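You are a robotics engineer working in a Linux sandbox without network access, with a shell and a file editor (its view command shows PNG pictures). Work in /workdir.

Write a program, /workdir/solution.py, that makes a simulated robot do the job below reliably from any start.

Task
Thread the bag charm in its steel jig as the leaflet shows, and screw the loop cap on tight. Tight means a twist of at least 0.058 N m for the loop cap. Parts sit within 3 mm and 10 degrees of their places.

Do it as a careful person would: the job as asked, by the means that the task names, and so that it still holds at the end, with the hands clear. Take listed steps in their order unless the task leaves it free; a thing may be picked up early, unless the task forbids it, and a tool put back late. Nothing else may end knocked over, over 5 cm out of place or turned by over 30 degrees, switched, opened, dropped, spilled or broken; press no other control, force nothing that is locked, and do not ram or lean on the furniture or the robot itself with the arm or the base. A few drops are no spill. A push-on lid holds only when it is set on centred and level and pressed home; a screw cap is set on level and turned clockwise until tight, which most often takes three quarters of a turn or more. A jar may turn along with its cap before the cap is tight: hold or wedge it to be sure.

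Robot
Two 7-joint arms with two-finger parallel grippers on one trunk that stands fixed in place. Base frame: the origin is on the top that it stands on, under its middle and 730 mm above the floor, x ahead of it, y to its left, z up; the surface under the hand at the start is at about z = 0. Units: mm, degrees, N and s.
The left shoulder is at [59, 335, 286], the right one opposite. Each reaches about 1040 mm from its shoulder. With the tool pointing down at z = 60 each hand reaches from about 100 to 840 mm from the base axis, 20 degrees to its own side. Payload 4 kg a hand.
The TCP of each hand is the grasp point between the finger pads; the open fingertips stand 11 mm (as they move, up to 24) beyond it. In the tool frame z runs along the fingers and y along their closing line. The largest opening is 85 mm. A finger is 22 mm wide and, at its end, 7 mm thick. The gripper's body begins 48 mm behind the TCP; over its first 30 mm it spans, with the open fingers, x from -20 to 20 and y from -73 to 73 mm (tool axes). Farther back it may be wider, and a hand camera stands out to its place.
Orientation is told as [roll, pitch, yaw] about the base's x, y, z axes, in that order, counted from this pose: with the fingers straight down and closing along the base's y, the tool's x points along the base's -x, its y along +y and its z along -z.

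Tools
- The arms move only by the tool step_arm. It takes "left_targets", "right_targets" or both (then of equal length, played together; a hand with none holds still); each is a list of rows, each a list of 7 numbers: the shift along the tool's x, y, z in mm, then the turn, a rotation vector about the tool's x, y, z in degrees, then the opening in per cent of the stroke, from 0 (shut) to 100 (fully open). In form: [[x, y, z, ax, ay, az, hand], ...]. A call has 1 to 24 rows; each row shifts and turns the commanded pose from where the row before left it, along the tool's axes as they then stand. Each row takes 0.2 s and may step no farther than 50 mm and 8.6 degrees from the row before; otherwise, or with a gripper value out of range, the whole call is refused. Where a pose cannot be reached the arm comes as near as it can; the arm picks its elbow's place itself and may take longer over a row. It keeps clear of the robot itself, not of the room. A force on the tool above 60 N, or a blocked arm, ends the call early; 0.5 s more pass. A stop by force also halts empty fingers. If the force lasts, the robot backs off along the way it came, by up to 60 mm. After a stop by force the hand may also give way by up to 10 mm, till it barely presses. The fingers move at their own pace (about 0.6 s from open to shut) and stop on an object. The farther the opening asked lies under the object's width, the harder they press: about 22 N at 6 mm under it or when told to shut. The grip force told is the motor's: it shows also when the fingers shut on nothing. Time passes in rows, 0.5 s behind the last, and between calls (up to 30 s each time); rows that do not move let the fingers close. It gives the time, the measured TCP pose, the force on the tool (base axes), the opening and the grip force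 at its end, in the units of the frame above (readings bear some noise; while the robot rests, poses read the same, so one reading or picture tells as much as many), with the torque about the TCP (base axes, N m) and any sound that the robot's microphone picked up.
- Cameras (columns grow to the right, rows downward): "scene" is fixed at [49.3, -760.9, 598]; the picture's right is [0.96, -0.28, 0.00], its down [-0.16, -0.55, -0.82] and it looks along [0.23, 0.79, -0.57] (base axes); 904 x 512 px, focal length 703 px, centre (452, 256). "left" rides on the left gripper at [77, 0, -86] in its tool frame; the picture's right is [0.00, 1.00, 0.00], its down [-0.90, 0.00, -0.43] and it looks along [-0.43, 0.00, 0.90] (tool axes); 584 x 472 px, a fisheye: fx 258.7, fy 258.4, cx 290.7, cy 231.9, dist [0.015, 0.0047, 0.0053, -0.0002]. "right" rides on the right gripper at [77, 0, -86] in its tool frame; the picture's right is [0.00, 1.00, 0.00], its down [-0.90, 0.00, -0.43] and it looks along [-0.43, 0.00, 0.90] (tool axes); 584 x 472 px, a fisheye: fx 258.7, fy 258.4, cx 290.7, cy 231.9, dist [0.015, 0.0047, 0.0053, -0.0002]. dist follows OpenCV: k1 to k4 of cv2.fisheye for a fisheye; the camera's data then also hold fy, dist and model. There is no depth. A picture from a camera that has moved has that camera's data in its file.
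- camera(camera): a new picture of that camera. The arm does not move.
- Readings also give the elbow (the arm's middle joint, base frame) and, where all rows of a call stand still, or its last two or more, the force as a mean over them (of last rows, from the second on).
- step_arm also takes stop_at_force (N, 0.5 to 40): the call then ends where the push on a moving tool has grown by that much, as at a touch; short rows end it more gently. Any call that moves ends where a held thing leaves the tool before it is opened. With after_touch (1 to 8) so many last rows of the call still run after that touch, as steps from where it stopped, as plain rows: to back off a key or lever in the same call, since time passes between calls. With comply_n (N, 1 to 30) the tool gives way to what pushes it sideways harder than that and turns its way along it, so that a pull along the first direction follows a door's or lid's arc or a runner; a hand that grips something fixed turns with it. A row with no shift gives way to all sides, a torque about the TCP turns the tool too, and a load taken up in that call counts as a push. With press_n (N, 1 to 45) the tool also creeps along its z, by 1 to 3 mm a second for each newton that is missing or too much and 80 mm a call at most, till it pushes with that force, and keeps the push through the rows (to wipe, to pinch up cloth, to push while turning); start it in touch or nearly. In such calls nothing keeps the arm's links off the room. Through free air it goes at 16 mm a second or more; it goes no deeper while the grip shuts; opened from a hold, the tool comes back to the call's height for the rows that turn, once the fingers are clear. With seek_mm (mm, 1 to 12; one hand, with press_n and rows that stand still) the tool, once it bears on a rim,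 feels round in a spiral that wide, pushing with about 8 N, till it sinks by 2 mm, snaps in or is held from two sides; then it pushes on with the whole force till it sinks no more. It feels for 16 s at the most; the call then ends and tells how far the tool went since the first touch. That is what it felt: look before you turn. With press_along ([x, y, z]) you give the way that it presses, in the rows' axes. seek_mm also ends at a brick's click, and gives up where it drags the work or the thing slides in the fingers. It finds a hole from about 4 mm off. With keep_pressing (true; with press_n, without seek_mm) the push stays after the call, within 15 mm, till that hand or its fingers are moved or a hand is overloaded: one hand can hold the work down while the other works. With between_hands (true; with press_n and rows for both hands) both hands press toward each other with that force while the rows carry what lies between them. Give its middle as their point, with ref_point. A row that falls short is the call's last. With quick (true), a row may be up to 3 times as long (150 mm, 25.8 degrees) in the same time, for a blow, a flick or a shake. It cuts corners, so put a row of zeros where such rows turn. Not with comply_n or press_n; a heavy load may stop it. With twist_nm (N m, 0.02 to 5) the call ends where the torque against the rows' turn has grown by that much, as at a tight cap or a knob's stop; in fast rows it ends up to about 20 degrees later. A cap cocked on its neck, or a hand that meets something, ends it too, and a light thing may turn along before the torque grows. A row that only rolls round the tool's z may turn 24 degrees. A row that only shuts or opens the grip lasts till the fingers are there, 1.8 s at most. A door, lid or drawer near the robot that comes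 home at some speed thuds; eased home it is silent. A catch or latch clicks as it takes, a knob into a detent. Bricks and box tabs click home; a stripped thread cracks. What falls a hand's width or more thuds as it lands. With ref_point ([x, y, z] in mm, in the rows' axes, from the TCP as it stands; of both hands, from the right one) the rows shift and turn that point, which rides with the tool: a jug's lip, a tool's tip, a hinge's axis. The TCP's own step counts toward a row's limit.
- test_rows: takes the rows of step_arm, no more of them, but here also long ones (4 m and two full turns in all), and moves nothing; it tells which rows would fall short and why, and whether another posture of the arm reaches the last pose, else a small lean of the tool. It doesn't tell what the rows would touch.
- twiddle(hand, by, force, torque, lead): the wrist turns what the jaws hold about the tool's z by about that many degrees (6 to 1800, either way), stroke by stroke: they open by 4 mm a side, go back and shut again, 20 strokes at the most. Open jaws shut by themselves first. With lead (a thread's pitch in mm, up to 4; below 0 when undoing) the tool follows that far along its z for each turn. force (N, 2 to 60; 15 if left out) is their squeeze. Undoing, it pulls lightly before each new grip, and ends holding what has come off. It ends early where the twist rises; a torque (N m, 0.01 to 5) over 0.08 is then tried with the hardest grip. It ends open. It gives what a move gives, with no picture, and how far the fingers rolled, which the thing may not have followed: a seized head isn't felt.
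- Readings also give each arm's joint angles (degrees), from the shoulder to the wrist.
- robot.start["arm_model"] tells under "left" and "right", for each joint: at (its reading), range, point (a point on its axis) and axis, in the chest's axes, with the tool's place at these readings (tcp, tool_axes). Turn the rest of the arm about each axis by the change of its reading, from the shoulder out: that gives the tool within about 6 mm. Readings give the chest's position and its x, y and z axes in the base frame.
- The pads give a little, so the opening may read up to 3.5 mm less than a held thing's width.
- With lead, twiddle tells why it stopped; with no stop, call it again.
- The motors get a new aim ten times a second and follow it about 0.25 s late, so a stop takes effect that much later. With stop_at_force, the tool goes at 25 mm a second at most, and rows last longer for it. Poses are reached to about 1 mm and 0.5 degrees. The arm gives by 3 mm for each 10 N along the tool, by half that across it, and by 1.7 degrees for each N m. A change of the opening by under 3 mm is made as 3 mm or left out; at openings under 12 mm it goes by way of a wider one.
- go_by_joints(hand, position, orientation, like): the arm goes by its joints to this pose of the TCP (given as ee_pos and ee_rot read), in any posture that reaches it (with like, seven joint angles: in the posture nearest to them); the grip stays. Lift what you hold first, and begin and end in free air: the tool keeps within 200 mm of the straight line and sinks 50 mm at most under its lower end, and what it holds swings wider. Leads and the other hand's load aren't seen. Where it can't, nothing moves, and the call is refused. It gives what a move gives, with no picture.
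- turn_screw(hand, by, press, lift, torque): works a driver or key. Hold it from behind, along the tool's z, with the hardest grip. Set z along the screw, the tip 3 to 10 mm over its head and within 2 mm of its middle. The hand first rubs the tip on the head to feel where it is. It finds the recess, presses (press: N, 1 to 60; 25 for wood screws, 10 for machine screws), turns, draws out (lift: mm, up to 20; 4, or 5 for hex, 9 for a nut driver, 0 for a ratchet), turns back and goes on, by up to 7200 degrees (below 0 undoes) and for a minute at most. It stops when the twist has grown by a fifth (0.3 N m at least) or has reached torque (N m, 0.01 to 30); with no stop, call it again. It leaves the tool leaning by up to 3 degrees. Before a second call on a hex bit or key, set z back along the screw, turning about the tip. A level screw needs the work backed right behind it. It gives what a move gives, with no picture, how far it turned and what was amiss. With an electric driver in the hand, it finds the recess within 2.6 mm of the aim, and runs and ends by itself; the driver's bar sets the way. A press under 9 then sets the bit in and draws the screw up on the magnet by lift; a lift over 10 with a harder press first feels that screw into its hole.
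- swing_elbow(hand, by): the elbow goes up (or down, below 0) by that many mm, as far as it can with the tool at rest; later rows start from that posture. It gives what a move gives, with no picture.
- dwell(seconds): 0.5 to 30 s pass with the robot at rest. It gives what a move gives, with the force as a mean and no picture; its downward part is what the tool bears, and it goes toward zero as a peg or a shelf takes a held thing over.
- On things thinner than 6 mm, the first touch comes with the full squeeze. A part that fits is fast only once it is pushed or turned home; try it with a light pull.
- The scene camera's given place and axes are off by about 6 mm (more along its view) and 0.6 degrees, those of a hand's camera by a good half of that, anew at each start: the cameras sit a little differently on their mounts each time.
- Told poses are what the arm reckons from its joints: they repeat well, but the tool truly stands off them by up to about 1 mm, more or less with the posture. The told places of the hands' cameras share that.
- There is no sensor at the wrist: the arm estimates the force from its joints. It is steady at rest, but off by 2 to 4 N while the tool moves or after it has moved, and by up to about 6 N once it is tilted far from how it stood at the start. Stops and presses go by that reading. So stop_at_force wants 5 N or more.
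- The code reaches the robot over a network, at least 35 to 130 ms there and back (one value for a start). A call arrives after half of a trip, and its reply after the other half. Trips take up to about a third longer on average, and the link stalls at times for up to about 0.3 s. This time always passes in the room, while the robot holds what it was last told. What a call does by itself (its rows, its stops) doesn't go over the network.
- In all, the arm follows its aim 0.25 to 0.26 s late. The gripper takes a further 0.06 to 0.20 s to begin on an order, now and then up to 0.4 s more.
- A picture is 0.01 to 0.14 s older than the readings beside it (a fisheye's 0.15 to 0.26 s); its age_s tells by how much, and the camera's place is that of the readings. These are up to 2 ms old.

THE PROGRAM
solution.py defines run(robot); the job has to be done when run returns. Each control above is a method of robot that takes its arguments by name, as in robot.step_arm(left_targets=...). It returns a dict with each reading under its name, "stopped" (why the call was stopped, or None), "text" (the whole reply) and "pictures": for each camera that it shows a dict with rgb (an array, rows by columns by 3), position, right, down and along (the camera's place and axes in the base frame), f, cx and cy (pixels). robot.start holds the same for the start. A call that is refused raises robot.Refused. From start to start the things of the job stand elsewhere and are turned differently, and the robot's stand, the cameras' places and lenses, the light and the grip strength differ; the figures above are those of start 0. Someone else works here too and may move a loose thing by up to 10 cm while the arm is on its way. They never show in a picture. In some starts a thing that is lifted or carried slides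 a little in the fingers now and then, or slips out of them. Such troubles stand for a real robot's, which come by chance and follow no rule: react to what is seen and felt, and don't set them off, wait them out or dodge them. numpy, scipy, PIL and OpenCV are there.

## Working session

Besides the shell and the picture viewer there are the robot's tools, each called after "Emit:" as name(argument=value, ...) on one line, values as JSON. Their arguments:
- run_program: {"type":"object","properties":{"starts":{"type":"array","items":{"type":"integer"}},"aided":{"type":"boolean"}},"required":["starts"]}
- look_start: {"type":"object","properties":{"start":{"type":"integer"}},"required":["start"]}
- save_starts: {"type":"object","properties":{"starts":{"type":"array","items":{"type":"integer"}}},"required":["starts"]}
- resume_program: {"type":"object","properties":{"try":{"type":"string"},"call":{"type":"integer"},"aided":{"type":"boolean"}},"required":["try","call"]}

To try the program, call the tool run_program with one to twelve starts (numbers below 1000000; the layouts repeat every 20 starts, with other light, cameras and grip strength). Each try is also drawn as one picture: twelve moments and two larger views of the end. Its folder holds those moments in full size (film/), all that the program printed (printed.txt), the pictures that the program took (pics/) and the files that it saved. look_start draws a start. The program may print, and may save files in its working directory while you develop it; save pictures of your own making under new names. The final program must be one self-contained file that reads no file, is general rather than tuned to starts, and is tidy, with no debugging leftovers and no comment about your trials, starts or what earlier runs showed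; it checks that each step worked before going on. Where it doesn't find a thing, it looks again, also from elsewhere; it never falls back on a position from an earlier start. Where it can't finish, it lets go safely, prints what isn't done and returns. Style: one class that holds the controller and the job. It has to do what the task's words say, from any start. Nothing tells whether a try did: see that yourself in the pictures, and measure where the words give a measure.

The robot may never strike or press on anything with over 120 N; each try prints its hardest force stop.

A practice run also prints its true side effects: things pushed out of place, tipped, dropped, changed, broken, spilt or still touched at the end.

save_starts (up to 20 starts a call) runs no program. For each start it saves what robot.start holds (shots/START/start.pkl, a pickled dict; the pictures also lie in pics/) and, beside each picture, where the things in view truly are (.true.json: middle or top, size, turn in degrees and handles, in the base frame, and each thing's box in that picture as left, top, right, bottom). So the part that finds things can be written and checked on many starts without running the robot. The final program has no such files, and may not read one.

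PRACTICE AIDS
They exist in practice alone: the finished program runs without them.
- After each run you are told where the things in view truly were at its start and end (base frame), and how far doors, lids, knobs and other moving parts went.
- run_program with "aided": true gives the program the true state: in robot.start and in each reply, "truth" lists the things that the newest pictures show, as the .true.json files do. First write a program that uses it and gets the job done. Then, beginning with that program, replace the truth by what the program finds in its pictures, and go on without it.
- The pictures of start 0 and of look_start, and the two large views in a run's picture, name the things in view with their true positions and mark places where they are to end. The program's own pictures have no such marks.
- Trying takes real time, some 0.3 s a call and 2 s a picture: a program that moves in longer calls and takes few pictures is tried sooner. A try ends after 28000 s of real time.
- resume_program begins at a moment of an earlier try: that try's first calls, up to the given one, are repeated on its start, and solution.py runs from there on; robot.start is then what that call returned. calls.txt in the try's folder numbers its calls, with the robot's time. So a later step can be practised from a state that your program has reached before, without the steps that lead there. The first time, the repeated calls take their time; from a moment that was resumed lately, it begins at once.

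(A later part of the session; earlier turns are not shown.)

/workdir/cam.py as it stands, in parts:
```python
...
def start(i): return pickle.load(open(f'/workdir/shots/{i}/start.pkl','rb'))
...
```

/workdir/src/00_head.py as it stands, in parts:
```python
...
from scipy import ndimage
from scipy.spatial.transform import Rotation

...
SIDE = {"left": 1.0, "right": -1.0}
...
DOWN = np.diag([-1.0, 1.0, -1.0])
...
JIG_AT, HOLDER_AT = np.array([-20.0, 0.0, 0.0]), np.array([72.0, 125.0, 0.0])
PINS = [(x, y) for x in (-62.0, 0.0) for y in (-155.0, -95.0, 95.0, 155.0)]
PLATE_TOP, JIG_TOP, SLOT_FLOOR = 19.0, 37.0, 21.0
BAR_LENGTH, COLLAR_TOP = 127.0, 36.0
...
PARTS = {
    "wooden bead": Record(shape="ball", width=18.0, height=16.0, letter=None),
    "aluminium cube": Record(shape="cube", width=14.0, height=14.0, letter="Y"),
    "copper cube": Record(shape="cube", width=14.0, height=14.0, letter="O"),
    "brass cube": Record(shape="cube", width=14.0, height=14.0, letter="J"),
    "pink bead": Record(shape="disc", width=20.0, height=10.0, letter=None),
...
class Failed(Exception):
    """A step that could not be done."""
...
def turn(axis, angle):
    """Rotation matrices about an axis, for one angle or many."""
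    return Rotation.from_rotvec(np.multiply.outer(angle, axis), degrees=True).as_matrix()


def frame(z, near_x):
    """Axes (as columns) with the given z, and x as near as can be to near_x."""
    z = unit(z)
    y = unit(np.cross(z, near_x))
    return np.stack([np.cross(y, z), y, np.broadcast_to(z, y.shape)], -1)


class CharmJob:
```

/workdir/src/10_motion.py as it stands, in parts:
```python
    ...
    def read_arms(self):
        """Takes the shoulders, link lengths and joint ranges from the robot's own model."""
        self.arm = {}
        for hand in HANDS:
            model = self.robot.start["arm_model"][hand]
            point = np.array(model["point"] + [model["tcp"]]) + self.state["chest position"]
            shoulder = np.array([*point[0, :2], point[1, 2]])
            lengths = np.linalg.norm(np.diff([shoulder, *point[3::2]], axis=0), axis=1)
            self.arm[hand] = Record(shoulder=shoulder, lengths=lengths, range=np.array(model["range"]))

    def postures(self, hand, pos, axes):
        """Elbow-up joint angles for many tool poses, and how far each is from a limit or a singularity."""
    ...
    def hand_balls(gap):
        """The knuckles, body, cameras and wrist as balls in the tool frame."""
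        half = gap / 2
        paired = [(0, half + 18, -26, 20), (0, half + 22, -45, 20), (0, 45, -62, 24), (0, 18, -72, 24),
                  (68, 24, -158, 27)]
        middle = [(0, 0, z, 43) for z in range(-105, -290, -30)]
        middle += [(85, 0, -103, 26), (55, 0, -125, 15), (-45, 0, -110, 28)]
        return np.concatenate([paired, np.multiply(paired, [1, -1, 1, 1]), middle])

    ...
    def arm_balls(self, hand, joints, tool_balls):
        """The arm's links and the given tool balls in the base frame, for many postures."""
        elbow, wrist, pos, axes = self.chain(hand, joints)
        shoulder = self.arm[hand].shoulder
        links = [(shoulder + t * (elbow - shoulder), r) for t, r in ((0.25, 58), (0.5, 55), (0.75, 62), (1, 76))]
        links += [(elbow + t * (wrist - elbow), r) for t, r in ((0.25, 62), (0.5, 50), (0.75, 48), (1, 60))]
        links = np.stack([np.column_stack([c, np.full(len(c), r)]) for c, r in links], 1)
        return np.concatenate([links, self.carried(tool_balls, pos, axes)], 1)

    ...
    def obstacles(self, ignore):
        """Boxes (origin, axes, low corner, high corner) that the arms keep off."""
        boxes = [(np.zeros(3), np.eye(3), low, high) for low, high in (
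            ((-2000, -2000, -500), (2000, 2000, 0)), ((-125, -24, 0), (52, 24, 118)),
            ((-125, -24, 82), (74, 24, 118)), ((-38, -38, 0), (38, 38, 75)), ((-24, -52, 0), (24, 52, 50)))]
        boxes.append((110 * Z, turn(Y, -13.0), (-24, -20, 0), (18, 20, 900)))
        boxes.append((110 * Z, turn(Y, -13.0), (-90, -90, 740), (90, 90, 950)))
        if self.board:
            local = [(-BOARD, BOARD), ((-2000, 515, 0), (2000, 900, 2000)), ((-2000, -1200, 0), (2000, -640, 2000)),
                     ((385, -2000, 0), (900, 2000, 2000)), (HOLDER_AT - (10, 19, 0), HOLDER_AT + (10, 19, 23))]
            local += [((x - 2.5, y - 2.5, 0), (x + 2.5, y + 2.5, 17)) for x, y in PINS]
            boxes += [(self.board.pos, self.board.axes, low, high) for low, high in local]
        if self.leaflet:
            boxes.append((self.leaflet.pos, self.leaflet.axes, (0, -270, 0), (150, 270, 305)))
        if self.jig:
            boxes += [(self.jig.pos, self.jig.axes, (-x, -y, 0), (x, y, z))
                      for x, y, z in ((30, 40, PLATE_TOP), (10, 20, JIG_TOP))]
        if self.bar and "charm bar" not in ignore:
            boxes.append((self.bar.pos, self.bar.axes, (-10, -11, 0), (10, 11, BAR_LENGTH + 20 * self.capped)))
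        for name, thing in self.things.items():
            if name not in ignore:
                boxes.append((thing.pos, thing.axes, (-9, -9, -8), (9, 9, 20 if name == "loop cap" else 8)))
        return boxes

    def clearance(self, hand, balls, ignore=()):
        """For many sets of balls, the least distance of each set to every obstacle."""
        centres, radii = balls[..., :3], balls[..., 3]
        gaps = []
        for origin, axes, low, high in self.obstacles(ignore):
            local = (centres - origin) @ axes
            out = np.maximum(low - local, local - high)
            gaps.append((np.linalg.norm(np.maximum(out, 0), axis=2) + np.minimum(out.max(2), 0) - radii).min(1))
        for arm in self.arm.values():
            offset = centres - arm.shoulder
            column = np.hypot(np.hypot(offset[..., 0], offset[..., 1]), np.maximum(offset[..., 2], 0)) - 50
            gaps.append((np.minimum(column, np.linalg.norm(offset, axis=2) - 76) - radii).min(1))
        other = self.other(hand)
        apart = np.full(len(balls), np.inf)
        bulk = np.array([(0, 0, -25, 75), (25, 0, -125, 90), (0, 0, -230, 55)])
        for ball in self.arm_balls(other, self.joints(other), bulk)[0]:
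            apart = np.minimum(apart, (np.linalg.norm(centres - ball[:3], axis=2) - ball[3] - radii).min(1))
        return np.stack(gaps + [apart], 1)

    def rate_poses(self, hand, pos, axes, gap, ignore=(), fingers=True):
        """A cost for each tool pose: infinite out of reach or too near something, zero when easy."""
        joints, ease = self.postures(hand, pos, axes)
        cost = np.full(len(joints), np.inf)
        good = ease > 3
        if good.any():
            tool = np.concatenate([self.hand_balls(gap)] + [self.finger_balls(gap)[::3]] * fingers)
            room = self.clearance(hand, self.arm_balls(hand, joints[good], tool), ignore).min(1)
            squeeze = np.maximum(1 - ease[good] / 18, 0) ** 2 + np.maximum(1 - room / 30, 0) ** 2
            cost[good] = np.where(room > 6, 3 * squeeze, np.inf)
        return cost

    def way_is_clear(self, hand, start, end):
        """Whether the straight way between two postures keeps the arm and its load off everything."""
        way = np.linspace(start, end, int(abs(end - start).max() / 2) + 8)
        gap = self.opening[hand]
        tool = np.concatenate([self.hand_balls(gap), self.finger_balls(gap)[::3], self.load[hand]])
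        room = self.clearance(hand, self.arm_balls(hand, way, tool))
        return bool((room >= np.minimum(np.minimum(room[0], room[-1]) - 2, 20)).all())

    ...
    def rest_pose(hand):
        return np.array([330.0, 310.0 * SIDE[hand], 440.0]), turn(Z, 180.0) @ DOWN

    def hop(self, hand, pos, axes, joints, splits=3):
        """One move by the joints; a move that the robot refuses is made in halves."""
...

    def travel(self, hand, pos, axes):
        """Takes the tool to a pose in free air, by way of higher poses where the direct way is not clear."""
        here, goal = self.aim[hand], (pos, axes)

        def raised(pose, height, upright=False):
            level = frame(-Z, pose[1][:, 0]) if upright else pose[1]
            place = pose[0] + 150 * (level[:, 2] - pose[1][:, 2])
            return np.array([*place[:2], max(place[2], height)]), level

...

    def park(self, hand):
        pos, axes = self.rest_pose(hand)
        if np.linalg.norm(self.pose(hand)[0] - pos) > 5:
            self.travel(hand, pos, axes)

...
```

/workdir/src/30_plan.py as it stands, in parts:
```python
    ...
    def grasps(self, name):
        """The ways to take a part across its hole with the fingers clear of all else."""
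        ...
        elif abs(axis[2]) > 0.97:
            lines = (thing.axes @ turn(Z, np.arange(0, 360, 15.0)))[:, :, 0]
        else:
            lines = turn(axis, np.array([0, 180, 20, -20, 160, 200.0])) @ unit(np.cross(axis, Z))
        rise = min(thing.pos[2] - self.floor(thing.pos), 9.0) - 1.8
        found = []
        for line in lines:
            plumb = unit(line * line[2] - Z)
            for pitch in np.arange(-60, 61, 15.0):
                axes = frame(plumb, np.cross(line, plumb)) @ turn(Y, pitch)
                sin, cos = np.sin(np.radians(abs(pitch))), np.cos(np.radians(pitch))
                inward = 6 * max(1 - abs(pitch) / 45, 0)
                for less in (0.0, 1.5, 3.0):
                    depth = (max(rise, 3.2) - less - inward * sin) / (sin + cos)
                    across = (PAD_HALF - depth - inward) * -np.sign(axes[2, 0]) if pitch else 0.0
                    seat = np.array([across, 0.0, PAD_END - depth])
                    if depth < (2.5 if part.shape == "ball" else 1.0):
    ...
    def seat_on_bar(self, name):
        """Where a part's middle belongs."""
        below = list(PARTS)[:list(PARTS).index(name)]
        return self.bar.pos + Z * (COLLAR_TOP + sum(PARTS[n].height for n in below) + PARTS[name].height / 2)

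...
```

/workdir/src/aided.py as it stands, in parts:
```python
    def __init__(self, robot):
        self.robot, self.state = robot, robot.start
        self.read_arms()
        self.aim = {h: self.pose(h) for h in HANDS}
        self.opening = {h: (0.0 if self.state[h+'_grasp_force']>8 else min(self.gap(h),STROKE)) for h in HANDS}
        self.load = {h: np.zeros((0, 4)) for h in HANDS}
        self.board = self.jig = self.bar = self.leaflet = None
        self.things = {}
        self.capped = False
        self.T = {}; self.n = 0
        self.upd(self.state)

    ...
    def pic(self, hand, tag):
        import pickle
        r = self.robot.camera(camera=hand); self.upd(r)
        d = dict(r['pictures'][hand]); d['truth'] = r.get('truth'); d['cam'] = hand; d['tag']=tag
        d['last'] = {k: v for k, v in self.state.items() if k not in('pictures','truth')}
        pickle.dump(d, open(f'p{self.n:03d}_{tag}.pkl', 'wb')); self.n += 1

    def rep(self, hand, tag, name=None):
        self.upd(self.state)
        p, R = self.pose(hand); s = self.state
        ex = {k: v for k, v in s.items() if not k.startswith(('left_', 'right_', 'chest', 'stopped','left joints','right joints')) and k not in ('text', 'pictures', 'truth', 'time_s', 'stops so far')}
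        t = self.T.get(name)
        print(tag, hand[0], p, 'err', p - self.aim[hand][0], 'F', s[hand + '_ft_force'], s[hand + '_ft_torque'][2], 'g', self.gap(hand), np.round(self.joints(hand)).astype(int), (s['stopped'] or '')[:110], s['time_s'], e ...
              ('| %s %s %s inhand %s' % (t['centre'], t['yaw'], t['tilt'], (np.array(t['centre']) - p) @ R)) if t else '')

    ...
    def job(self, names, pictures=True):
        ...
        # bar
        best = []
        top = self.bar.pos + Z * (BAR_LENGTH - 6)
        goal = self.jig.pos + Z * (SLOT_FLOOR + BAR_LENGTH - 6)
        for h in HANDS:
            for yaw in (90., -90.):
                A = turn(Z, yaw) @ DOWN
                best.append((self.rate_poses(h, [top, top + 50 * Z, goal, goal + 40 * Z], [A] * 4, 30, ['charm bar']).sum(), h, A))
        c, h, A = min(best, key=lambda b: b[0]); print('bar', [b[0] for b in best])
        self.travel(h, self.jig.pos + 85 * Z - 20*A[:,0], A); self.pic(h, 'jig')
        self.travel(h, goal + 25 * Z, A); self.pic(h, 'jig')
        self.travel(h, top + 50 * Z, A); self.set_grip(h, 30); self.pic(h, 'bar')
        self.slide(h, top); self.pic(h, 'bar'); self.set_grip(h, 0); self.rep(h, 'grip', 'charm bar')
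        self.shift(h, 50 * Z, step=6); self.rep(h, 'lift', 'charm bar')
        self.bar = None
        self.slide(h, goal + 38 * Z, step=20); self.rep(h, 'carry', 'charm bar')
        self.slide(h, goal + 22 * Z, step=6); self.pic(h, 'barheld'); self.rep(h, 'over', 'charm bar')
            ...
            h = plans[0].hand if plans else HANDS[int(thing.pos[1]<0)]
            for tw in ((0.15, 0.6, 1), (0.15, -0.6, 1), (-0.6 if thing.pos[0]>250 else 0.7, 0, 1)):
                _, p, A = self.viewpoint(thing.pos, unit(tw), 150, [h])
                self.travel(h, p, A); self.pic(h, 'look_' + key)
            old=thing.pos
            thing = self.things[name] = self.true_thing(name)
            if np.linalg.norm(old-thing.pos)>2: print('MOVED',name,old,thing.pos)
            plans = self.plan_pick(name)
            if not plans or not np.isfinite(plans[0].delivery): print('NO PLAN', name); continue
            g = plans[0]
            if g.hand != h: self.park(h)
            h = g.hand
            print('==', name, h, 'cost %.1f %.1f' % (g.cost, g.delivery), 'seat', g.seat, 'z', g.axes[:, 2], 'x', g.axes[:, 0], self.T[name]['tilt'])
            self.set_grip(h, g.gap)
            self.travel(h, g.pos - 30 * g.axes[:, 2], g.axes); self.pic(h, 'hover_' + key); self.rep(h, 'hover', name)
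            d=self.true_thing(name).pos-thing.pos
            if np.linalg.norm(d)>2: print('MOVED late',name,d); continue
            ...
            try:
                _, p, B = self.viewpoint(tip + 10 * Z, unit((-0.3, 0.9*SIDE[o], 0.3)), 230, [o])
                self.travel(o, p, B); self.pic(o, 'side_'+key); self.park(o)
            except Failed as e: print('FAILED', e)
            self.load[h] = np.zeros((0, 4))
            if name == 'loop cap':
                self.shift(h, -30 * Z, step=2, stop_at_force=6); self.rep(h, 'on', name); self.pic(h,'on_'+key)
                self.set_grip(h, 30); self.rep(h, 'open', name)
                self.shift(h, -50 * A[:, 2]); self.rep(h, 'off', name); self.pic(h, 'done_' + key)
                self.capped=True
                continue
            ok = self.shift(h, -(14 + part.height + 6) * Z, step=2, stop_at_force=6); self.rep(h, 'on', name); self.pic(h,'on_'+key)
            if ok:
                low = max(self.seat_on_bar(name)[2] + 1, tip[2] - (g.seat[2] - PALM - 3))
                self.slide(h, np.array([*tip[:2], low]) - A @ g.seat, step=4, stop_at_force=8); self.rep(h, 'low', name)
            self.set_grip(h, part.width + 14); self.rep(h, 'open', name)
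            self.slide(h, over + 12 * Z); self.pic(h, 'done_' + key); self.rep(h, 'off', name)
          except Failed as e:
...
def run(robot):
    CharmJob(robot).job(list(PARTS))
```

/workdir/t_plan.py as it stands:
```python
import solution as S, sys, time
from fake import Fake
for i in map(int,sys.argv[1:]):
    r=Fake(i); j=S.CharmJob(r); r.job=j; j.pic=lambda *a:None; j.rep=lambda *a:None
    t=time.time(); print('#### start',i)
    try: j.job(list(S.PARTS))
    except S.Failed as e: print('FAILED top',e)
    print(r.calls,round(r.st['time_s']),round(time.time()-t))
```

View /workdir/v/a.png

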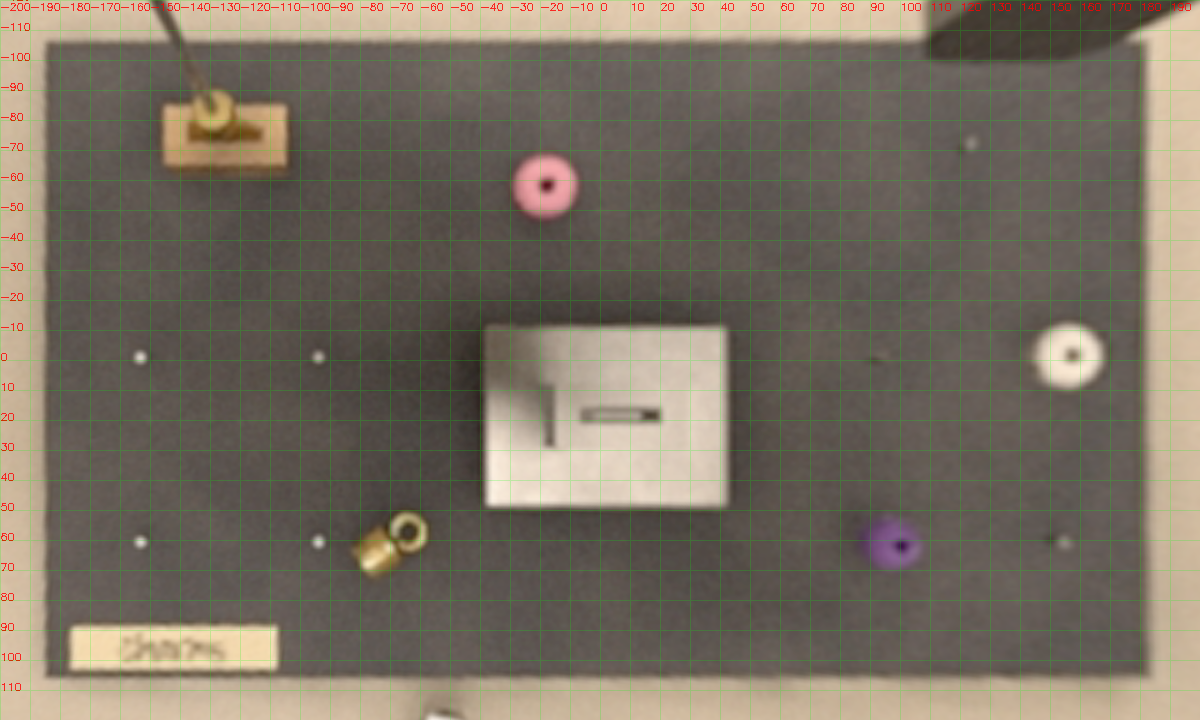

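```bash
cd /workdir; sed -i 's/((0.25, 58), (0.5, 55), (0.75, 62), (1, 76))/((0.5, 55), (0.75, 62), (1, 76))/' src/10_motion.py; sed -i 's/for y in (-155.0, -95.0, 95.0, 155.0)\]/for y in (-155.0, -95.0, 95.0, 155.0)] + [(72.0, -125.0)]/' src/00_head.py; cat src/00_head.py src/10_motion.py src/30_plan.py src/aided.py > solution.py; export OMP_NUM_THREADS=1 OPENBLAS_NUM_THREADS=1; (python3 t_plan.py 0 1 2 3 4 5 6 7 8 9 > /tmp/a.txt & python3 t_plan.py 10 11 12 13 14 15 16 17 18 19 > /tmp/b.txt; wait); head -10 /tmp/a.txt; cat /tmp/a.txt /tmp/b.txt | grep -v "cost 0.. 0" | cut -c1-130
```

```text
#### start 0
bar [np.float64(0.010611159958023631), np.float64(0.0), np.float64(0.0), np.float64(0.015685064721773223)]
FAILED no clear way for the left arm
== wooden bead right cost 0.2 0.2 seat [ 2.8  0.  19.8] z [-0.2 -0.1 -1. ] x [ 0.9  0.4 -0.3] 0
== aluminium cube right cost 0.1 0.0 seat [ 0.   0.  18.8] z [ 0.  0. -1.] x [-1.   0.3  0. ] 0
== copper cube right cost 0.0 0.0 seat [ 0.   0.  18.8] z [ 0.  0. -1.] x [ 0.9 -0.5  0. ] 0
== brass cube left cost 0.0 0.0 seat [ 0.   0.  18.8] z [ 0.  0. -1.] x [-0.2 -1.   0. ] 0
== pink bead right cost 0.2 0.2 seat [ 5.2  0.  22.2] z [-0.2  0.2 -1. ] x [ 0.8 -0.6 -0.3] 0
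== teal bead left cost 0.0 0.0 seat [ 0.   0.  17.8] z [ 0.  0. -1.] x [ 0.9 -0.5  0. ] 0
NO PLAN loop cap
#### start 0
bar [np.float64(0.010611159958023631), np.float64(0.0), np.float64(0.0), np.float64(0.015685064721773223)]
FAILED no clear way for the left arm
NO PLAN loop cap
172 338 15
#### start 1
bar [np.float64(1.164086943114921), np.float64(0.0), np.float64(0.0), np.float64(0.8549701315156844)]
FAILED no clear way for the left arm
FAILED aluminium cube no clear way for the right arm
== brass cube left cost 2.6 0.7 seat [-5.9  0.  20.9] z [-0.5  0.1 -0.9] x [-0.8  0.2  0.5] 0
FAILED brass cube no clear way for the left arm
== loop cap left cost 1.1 4.6 seat [-3.6  0.  20.6] z [ 0.2  0.1 -1. ] x [0.9 0.4 0.3] 90
159 338 10
#### start 2
bar [np.float64(inf), np.float64(inf), np.float64(0.0), np.float64(0.0)]
== wooden bead right cost 0.8 1.3 seat [ 4.5  0.  19.5] z [ 0.  -0.5 -0.9] x [-0.   0.9 -0.5] 66
== copper cube left cost 1.1 3.2 seat [-5.9  0.  20.9] z [-0.5 -0.1 -0.9] x [-0.8 -0.2  0.5] 90
FAILED pink bead no clear way for the right arm
FAILED teal bead no clear way for the right arm
== loop cap right cost 1.4 2.9 seat [-5.9  0.  20.9] z [-0.5 -0.1 -0.9] x [-0.8 -0.2  0.5] 90
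121 298 7
#### start 3
bar [np.float64(0.01058858619332213), np.float64(0.0), np.float64(0.0), np.float64(0.015372308034042402)]
FAILED no clear way for the left arm
NO PLAN aluminium cube
FAILED teal bead no clear way for the right arm
== loop cap right cost 0.8 2.9 seat [-5.9  0.  20.9] z [ 0.1 -0.5 -0.9] x [ 0.2 -0.8  0.5] 90
149 319 10
#### start 4
bar [np.float64(0.01061115995802359), np.float64(0.0), np.float64(0.0), np.float64(0.015685064721773462)]
FAILED no clear way for the left arm
NO PLAN wooden bead
NO PLAN brass cube
== loop cap left cost 1.1 2.9 seat [-5.9  0.  20.9] z [ 0.5  0.1 -0.9] x [0.9 0.2 0.5] 90
153 322 9
#### start 5
bar [np.float64(1.992744195774083), np.float64(1.2404661197671896), np.float64(0.0), np.float64(0.0403555551263831)]
FAILED aluminium cube no clear way for the right arm
NO PLAN loop cap
144 281 11
#### start 6
bar [np.float64(4.2351000264911125), np.float64(2.364207487544399), np.float64(0.0), np.float64(0.4324091324585828)]
FAILED no clear way for the right arm
FAILED wooden bead no clear way for the right arm
FAILED copper cube no clear way for the right arm
NO PLAN pink bead
== loop cap right cost 1.9 1.7 seat [ 7.3  0.  20.3] z [-0.4  0.6 -0.7] x [ 0.4 -0.6 -0.7] 90
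132 292 13
#### start 7
bar [np.float64(4.313948074168467), np.float64(0.6495205591897547), np.float64(0.2552970001608237), np.float64(1.6574280647502295)
FAILED no clear way for the right arm
NO PLAN aluminium cube
NO PLAN brass cube
FAILED pink bead no clear way for the right arm
FAILED teal bead no clear way for the left arm
== loop cap left cost 3.2 2.0 seat [ 7.3  0.  20.3] z [ 0.   0.7 -0.7] x [-0.  -0.7 -0.7] 90
128 282 14
#### start 8
bar [np.float64(4.325494577393516), np.float64(0.6495206404918543), np.float64(0.2565594009066336), np.float64(1.6679297244241462)
FAILED no clear way for the right arm
== wooden bead right cost 1.6 0.2 seat [ 2.8  0.  19.8] z [ 0.  -0.3 -1. ] x [-0.2  0.9 -0.3] 0
NO PLAN aluminium cube
== copper cube right cost 1.0 0.2 seat [ 3.6  0.  20.6] z [ 0.1 -0.2 -1. ] x [-0.4  0.9 -0.3] 0
FAILED pink bead no clear way for the right arm
NO PLAN loop cap
136 292 13
#### start 9
bar [np.float64(1.8819539416978155), np.float64(0.0), np.float64(0.0), np.float64(2.4689520990993046)]
FAILED no clear way for the left arm
FAILED copper cube no clear way for the left arm
NO PLAN teal bead
== loop cap left cost 1.6 2.9 seat [-5.9  0.  20.9] z [ 0.  -0.5 -0.9] x [-0.  -0.9  0.5] 90
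155 309 10
#### start 10
bar [np.float64(0.18945370276676024), np.float64(0.010466346176253477), np.float64(0.0), np.float64(0.0)]
FAILED loop cap no clear way for the right arm
172 374 14
#### start 11
bar [np.float64(1.9934228213631335), np.float64(1.2405248964092475), np.float64(0.0), np.float64(0.04095711526583008)]
FAILED copper cube no clear way for the right arm
NO PLAN loop cap
160 345 11
#### start 12
bar [np.float64(inf), np.float64(inf), np.float64(0.048368766536454534), np.float64(0.14615149603514413)]
FAILED no clear way for the right arm
== loop cap right cost 3.8 1.7 seat [ 8.4  0.  21.4] z [-0.1  0.7 -0.7] x [ 0.1 -0.7 -0.7] 90
186 378 11
#### start 13
bar [np.float64(0.029175894441973), np.float64(0.0), np.float64(0.0), np.float64(0.5433444107271574)]
== aluminium cube right cost 3.6 1.7 seat [-7.3  0.  20.3] z [-0.4  0.6 -0.7] x [-0.4  0.6  0.7] 90
NO PLAN pink bead
== loop cap right cost 0.2 4.6 seat [-3.6  0.  20.6] z [ 0.2 -0.2 -1. ] x [ 0.6 -0.7  0.3] 90
159 343 10
#### start 14
bar [np.float64(4.3227415649369005), np.float64(0.6495204313175541), np.float64(0.2572970350970537), np.float64(1.6648019084981986
FAILED no clear way for the right arm
== pink bead left cost 1.0 0.2 seat [-5.2  0.  22.2] z [-0.3  0.  -1. ] x [-1.   0.1  0.3] 0
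FAILED no clear way for the right arm
FAILED loop cap no clear way for the right arm
164 313 10
#### start 15
bar [np.float64(0.5161637895099173), np.float64(0.0), np.float64(0.0), np.float64(1.2852155756627284)]
FAILED no clear way for the left arm
FAILED loop cap no clear way for the left arm
165 344 15
#### start 16
bar [np.float64(1.1630307113527012), np.float64(0.0), np.float64(0.0), np.float64(0.852426652723042)]
FAILED no clear way for the left arm
FAILED no clear way for the right arm
FAILED pink bead no clear way for the right arm
== loop cap left cost 1.3 4.6 seat [-4.8  0.  21.8] z [ 0.1 -0.2 -1. ] x [ 0.5 -0.8  0.3] 90
158 306 15
#### start 17
bar [np.float64(1.9960620831909428), np.float64(1.2405053041509757), np.float64(0.0), np.float64(0.04103103452840535)]
NO PLAN loop cap
177 382 15
#### start 18
bar [np.float64(0.5150199393127556), np.float64(0.0), np.float64(0.0), np.float64(1.2860685597910182)]
FAILED no clear way for the left arm
FAILED aluminium cube no clear way for the left arm
== loop cap left cost 1.0 2.9 seat [-5.9  0.  20.9] z [-0.4  0.2 -0.9] x [-0.7  0.4  0.5] 90
FAILED loop cap no clear way for the left arm
151 303 11
#### start 19
bar [np.float64(1.9923547686937904), np.float64(1.2404749362381233), np.float64(0.0), np.float64(0.041222436426256906)]
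FAILED teal bead no clear way for the right arm
NO PLAN loop cap
146 297 9
```

```bash
cd /workdir; python3 - <<'E'
s=open('src/10_motion.py').read()
a=s.index('    def travel('); b=s.index('    def park(')
s=s[:a]+'''    def waypoints(self, hand, here, goal):
        """Poses that a way may pass: over both of its ends, and a grid over the work."""
        stops = []
        for pos, axes in (here, goal):
            level = frame(-Z, axes[:, 0])
            stops.append((pos - 50 * axes[:, 2], axes))
            for height in (90, 150, 210, 270, 340):
                if height > pos[2]:
                    stops.append((np.array([*pos[:2], height]), axes))
                stops.append((np.array([*(pos - 150 * axes[:, 2])[:2], height]), level))
            for x, y, z in ((300, 0, 230), (400, 100, 300), (250, 100, 320), (330, 250, 340), (300, -100, 230),
                            (180, -60, 210), (200, -170, 130), (330, -180, 200)):
                stops.append((np.array([x, y * SIDE[hand], z], float), level))
        return stops

    def travel(self, hand, pos, axes):
        """Takes the tool to a pose in free air by the shortest clear chain of joint moves."""
        stops = [self.aim[hand], (pos, axes)] + self.waypoints(hand, self.aim[hand], (pos, axes))
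        joints, ease = self.postures(hand, [p for p, _ in stops], [a for _, a in stops])
        joints[0], ease[0] = self.joints(hand), 1
        length = 25 + np.linalg.norm((joints[:, None] - joints) * (1, 1, 1, 1, 0.5, 0.7, 0.3), axis=2)
        length *= np.outer(ease > 0, ease > 0)
        clear = set()
        while True:
            after = dijkstra(length, indices=1, return_predecessors=True)[1]
            if after[0] < 0:
                raise Failed(f"no clear way for the {hand} arm")
            route = [0]
            while route[-1] != 1:
                route.append(after[route[-1]])
            for leg in zip(route, route[1:]):
                if leg not in clear and not self.way_is_clear(hand, *joints[list(leg)]):
                    length[leg] = length[leg[::-1]] = 0
                    break
                clear.add(leg)
            else:
                break
        for stop in route[1:]:
            self.hop(hand, *stops[stop], joints[stop])

'''+s[b:]
s=s.replace("return np.array([330.0, 310.0 * SIDE[hand], 440.0]), turn(Z, 180.0) @ DOWN","return np.array([390.0, 325.0 * SIDE[hand], 510.0]), turn(Y, -10.0) @ turn(Z, 180.0) @ DOWN")
s=s.replace("middle = [(0, 0, z, 43) for z in range(-105, -290, -30)]","middle = [(0, 0, z, 41) for z in range(-105, -290, -25)]")
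s=s.replace("np.where(room > 6,","np.where(room > 4,")
s=s.replace("return np.stack(gaps + [apart], 1)","return np.stack(gaps + [apart - 15], 1)")
s=s.replace("""            boxes.append((self.bar.pos, self.bar.axes, (-10, -11, 0), (10, 11, BAR_LENGTH + 20 * self.capped)))
""","""            filled = COLLAR_TOP + sum(PARTS[name].height for name in self.threaded) + 12 * ("loop cap" in self.threaded)
            boxes += [(self.bar.pos, self.bar.axes, (-r, -r, 0), (r, r, z)) for r, z in ((9, filled), (3, BAR_LENGTH))]
""")
s=s.replace("np.minimum(np.minimum(room[0], room[-1]) - 2, 20)","np.minimum(np.minimum(0.6 * ends, ends - 1), 20)").replace("        return bool((room >=","        ends = np.minimum(room[0], room[-1])\n        return bool((room >=")
open('src/10_motion.py','w').write(s)
s=open('src/00_head.py').read()
s=s.replace("from scipy.spatial","from scipy.sparse.csgraph import dijkstra\nfrom scipy.spatial")
open('src/00_head.py','w').write(s)
s=open('src/aided.py').read()
s=s.replace("self.capped = False","self.threaded = []").replace("self.capped=True","self.threaded.append(name)").replace("self.rep(h, 'off', name)\n          except","self.rep(h, 'off', name); self.threaded.append(name)\n          except").replace("print('NO PLAN', name)","print('NO PLAN', name, len(plans), len(self.grasps(name)),thing.pos-self.board.pos,thing.axes[:,2])").replace("; print('bar', [b[0] for b in best])","")
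open('src/aided.py','w').write(s)
s=open('src/30_plan.py').read()
s=s.replace("for pitch in np.arange(-60, 61, 15.0):","for pitch in (0.0, 7.0, -7.0, 15.0, -15.0, 30.0, -30.0, 45.0, -45.0, 60.0, -60.0):")
s=s.replace("""        below = list(PARTS)[:list(PARTS).index(name)]
        return self.bar.pos + Z * (COLLAR_TOP + sum(PARTS[n].height for n in below) + PARTS[name].height / 2)""","""        below = sum(PARTS[other].height for other in self.threaded if other != name)
        return self.bar.pos + Z * (COLLAR_TOP + below + PARTS[name].height / 2)""")
open('src/30_plan.py','w').write(s)
from cam import *
print([np.round(start(i)['pictures']['scene']['position']).astype(int).tolist() for i in range(20)])
E
cat src/00_head.py src/10_motion.py src/30_plan.py src/aided.py > solution.py; export OMP_NUM_THREADS=1 OPENBLAS_NUM_THREADS=1; (python3 t_plan.py 0 1 2 3 4 5 6 7 8 9 > /tmp/a.txt & python3 t_plan.py 10 11 12 13 14 15 16 17 18 19 > /tmp/b.txt; wait); cat /tmp/a.txt /tmp/b.txt | grep  "###\|FAIL\|NO PL" | cut -c1-130
```

```text
[[49, -761, 598], [-78, 17, 1051], [-103, -46, 990], [-198, -416, 737], [-78, -490, 750], [21, 320, 985], [-162, 208, 1011], [-180, -428, 833], [-76, 85, 1063], [-256, -1481, 708], [4, -128, 966], [78, -138, 986], [-281, -376, 705], [68, -740, 385], [-314, -374, 746], [2, -53, 972], [-126, -294, 1257], [-282, 446, 797], [-446, -686, 311], [-256, -396, 576]]
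#### start 0
NO PLAN loop cap 18 92 [-65.4  74.   16. ] [ 0.6 -0.8  0. ]
#### start 1
#### start 2
#### start 3
NO PLAN aluminium cube 0 0 [ -58. -200.    7.] [-0.9  0.4  0. ]
#### start 4
NO PLAN wooden bead 0 0 [-119.  183.    9.] [ 0.5 -0.8  0.4]
NO PLAN brass cube 0 0 [-123.  140.    7.] [-0.2  1.   0. ]
#### start 5
NO PLAN loop cap 0 0 [-107.  -207.2    7. ] [1. 0. 0.]
#### start 6
FAILED no clear way for the right arm
NO PLAN pink bead 0 0 [ 91. 196.  10.] [-0.3  0.8  0.6]
#### start 7
FAILED no place to look from
NO PLAN aluminium cube 0 34 [-125.   36.    7.] [0. 0. 1.]
#### start 8
FAILED no place to look from
NO PLAN aluminium cube 0 0 [-61. 205.   7.] [0. 0. 1.]
NO PLAN loop cap 42 116 [-140.  -208.3    7. ] [-0.3 -0.9  0. ]
#### start 9
FAILED no clear way for the left arm
NO PLAN teal bead 0 14 [119. -11.   8.] [ 0.8 -0.1  0.6]
#### start 10
#### start 11
NO PLAN loop cap 7 48 [-126.7  102.3    7. ] [-0.9  0.5  0. ]
#### start 12
FAILED no clear way for the right arm
#### start 13
NO PLAN pink bead 0 0 [ 117. -184.    9.] [-0.6 -0.3  0.7]
#### start 14
FAILED no place to look from
NO PLAN loop cap 0 0 [130.  179.9   7. ] [ 0.2 -1.   0. ]
#### start 15
#### start 16
#### start 17
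#### start 18
#### start 19
NO PLAN loop cap 10 72 [-66.5  72.9  16. ] [ 0.8 -0.7  0. ]
```

```bash
cd /workdir; python3 - <<'E'
s=open('src/aided.py').read()
s=s.replace("""    CharmJob(robot).job(list(PARTS))""","""    import contextlib
    with open('log.txt','w',buffering=1) as f, contextlib.redirect_stdout(f):
        CharmJob(robot).job(list(PARTS))""")
open('src/aided.py','w').write(s)
E
cat src/00_head.py src/10_motion.py src/30_plan.py src/aided.py > solution.py; df -h /workdir | tail -1
```

```text
/dev/vda        252G  1.6G   80G   2% /
```

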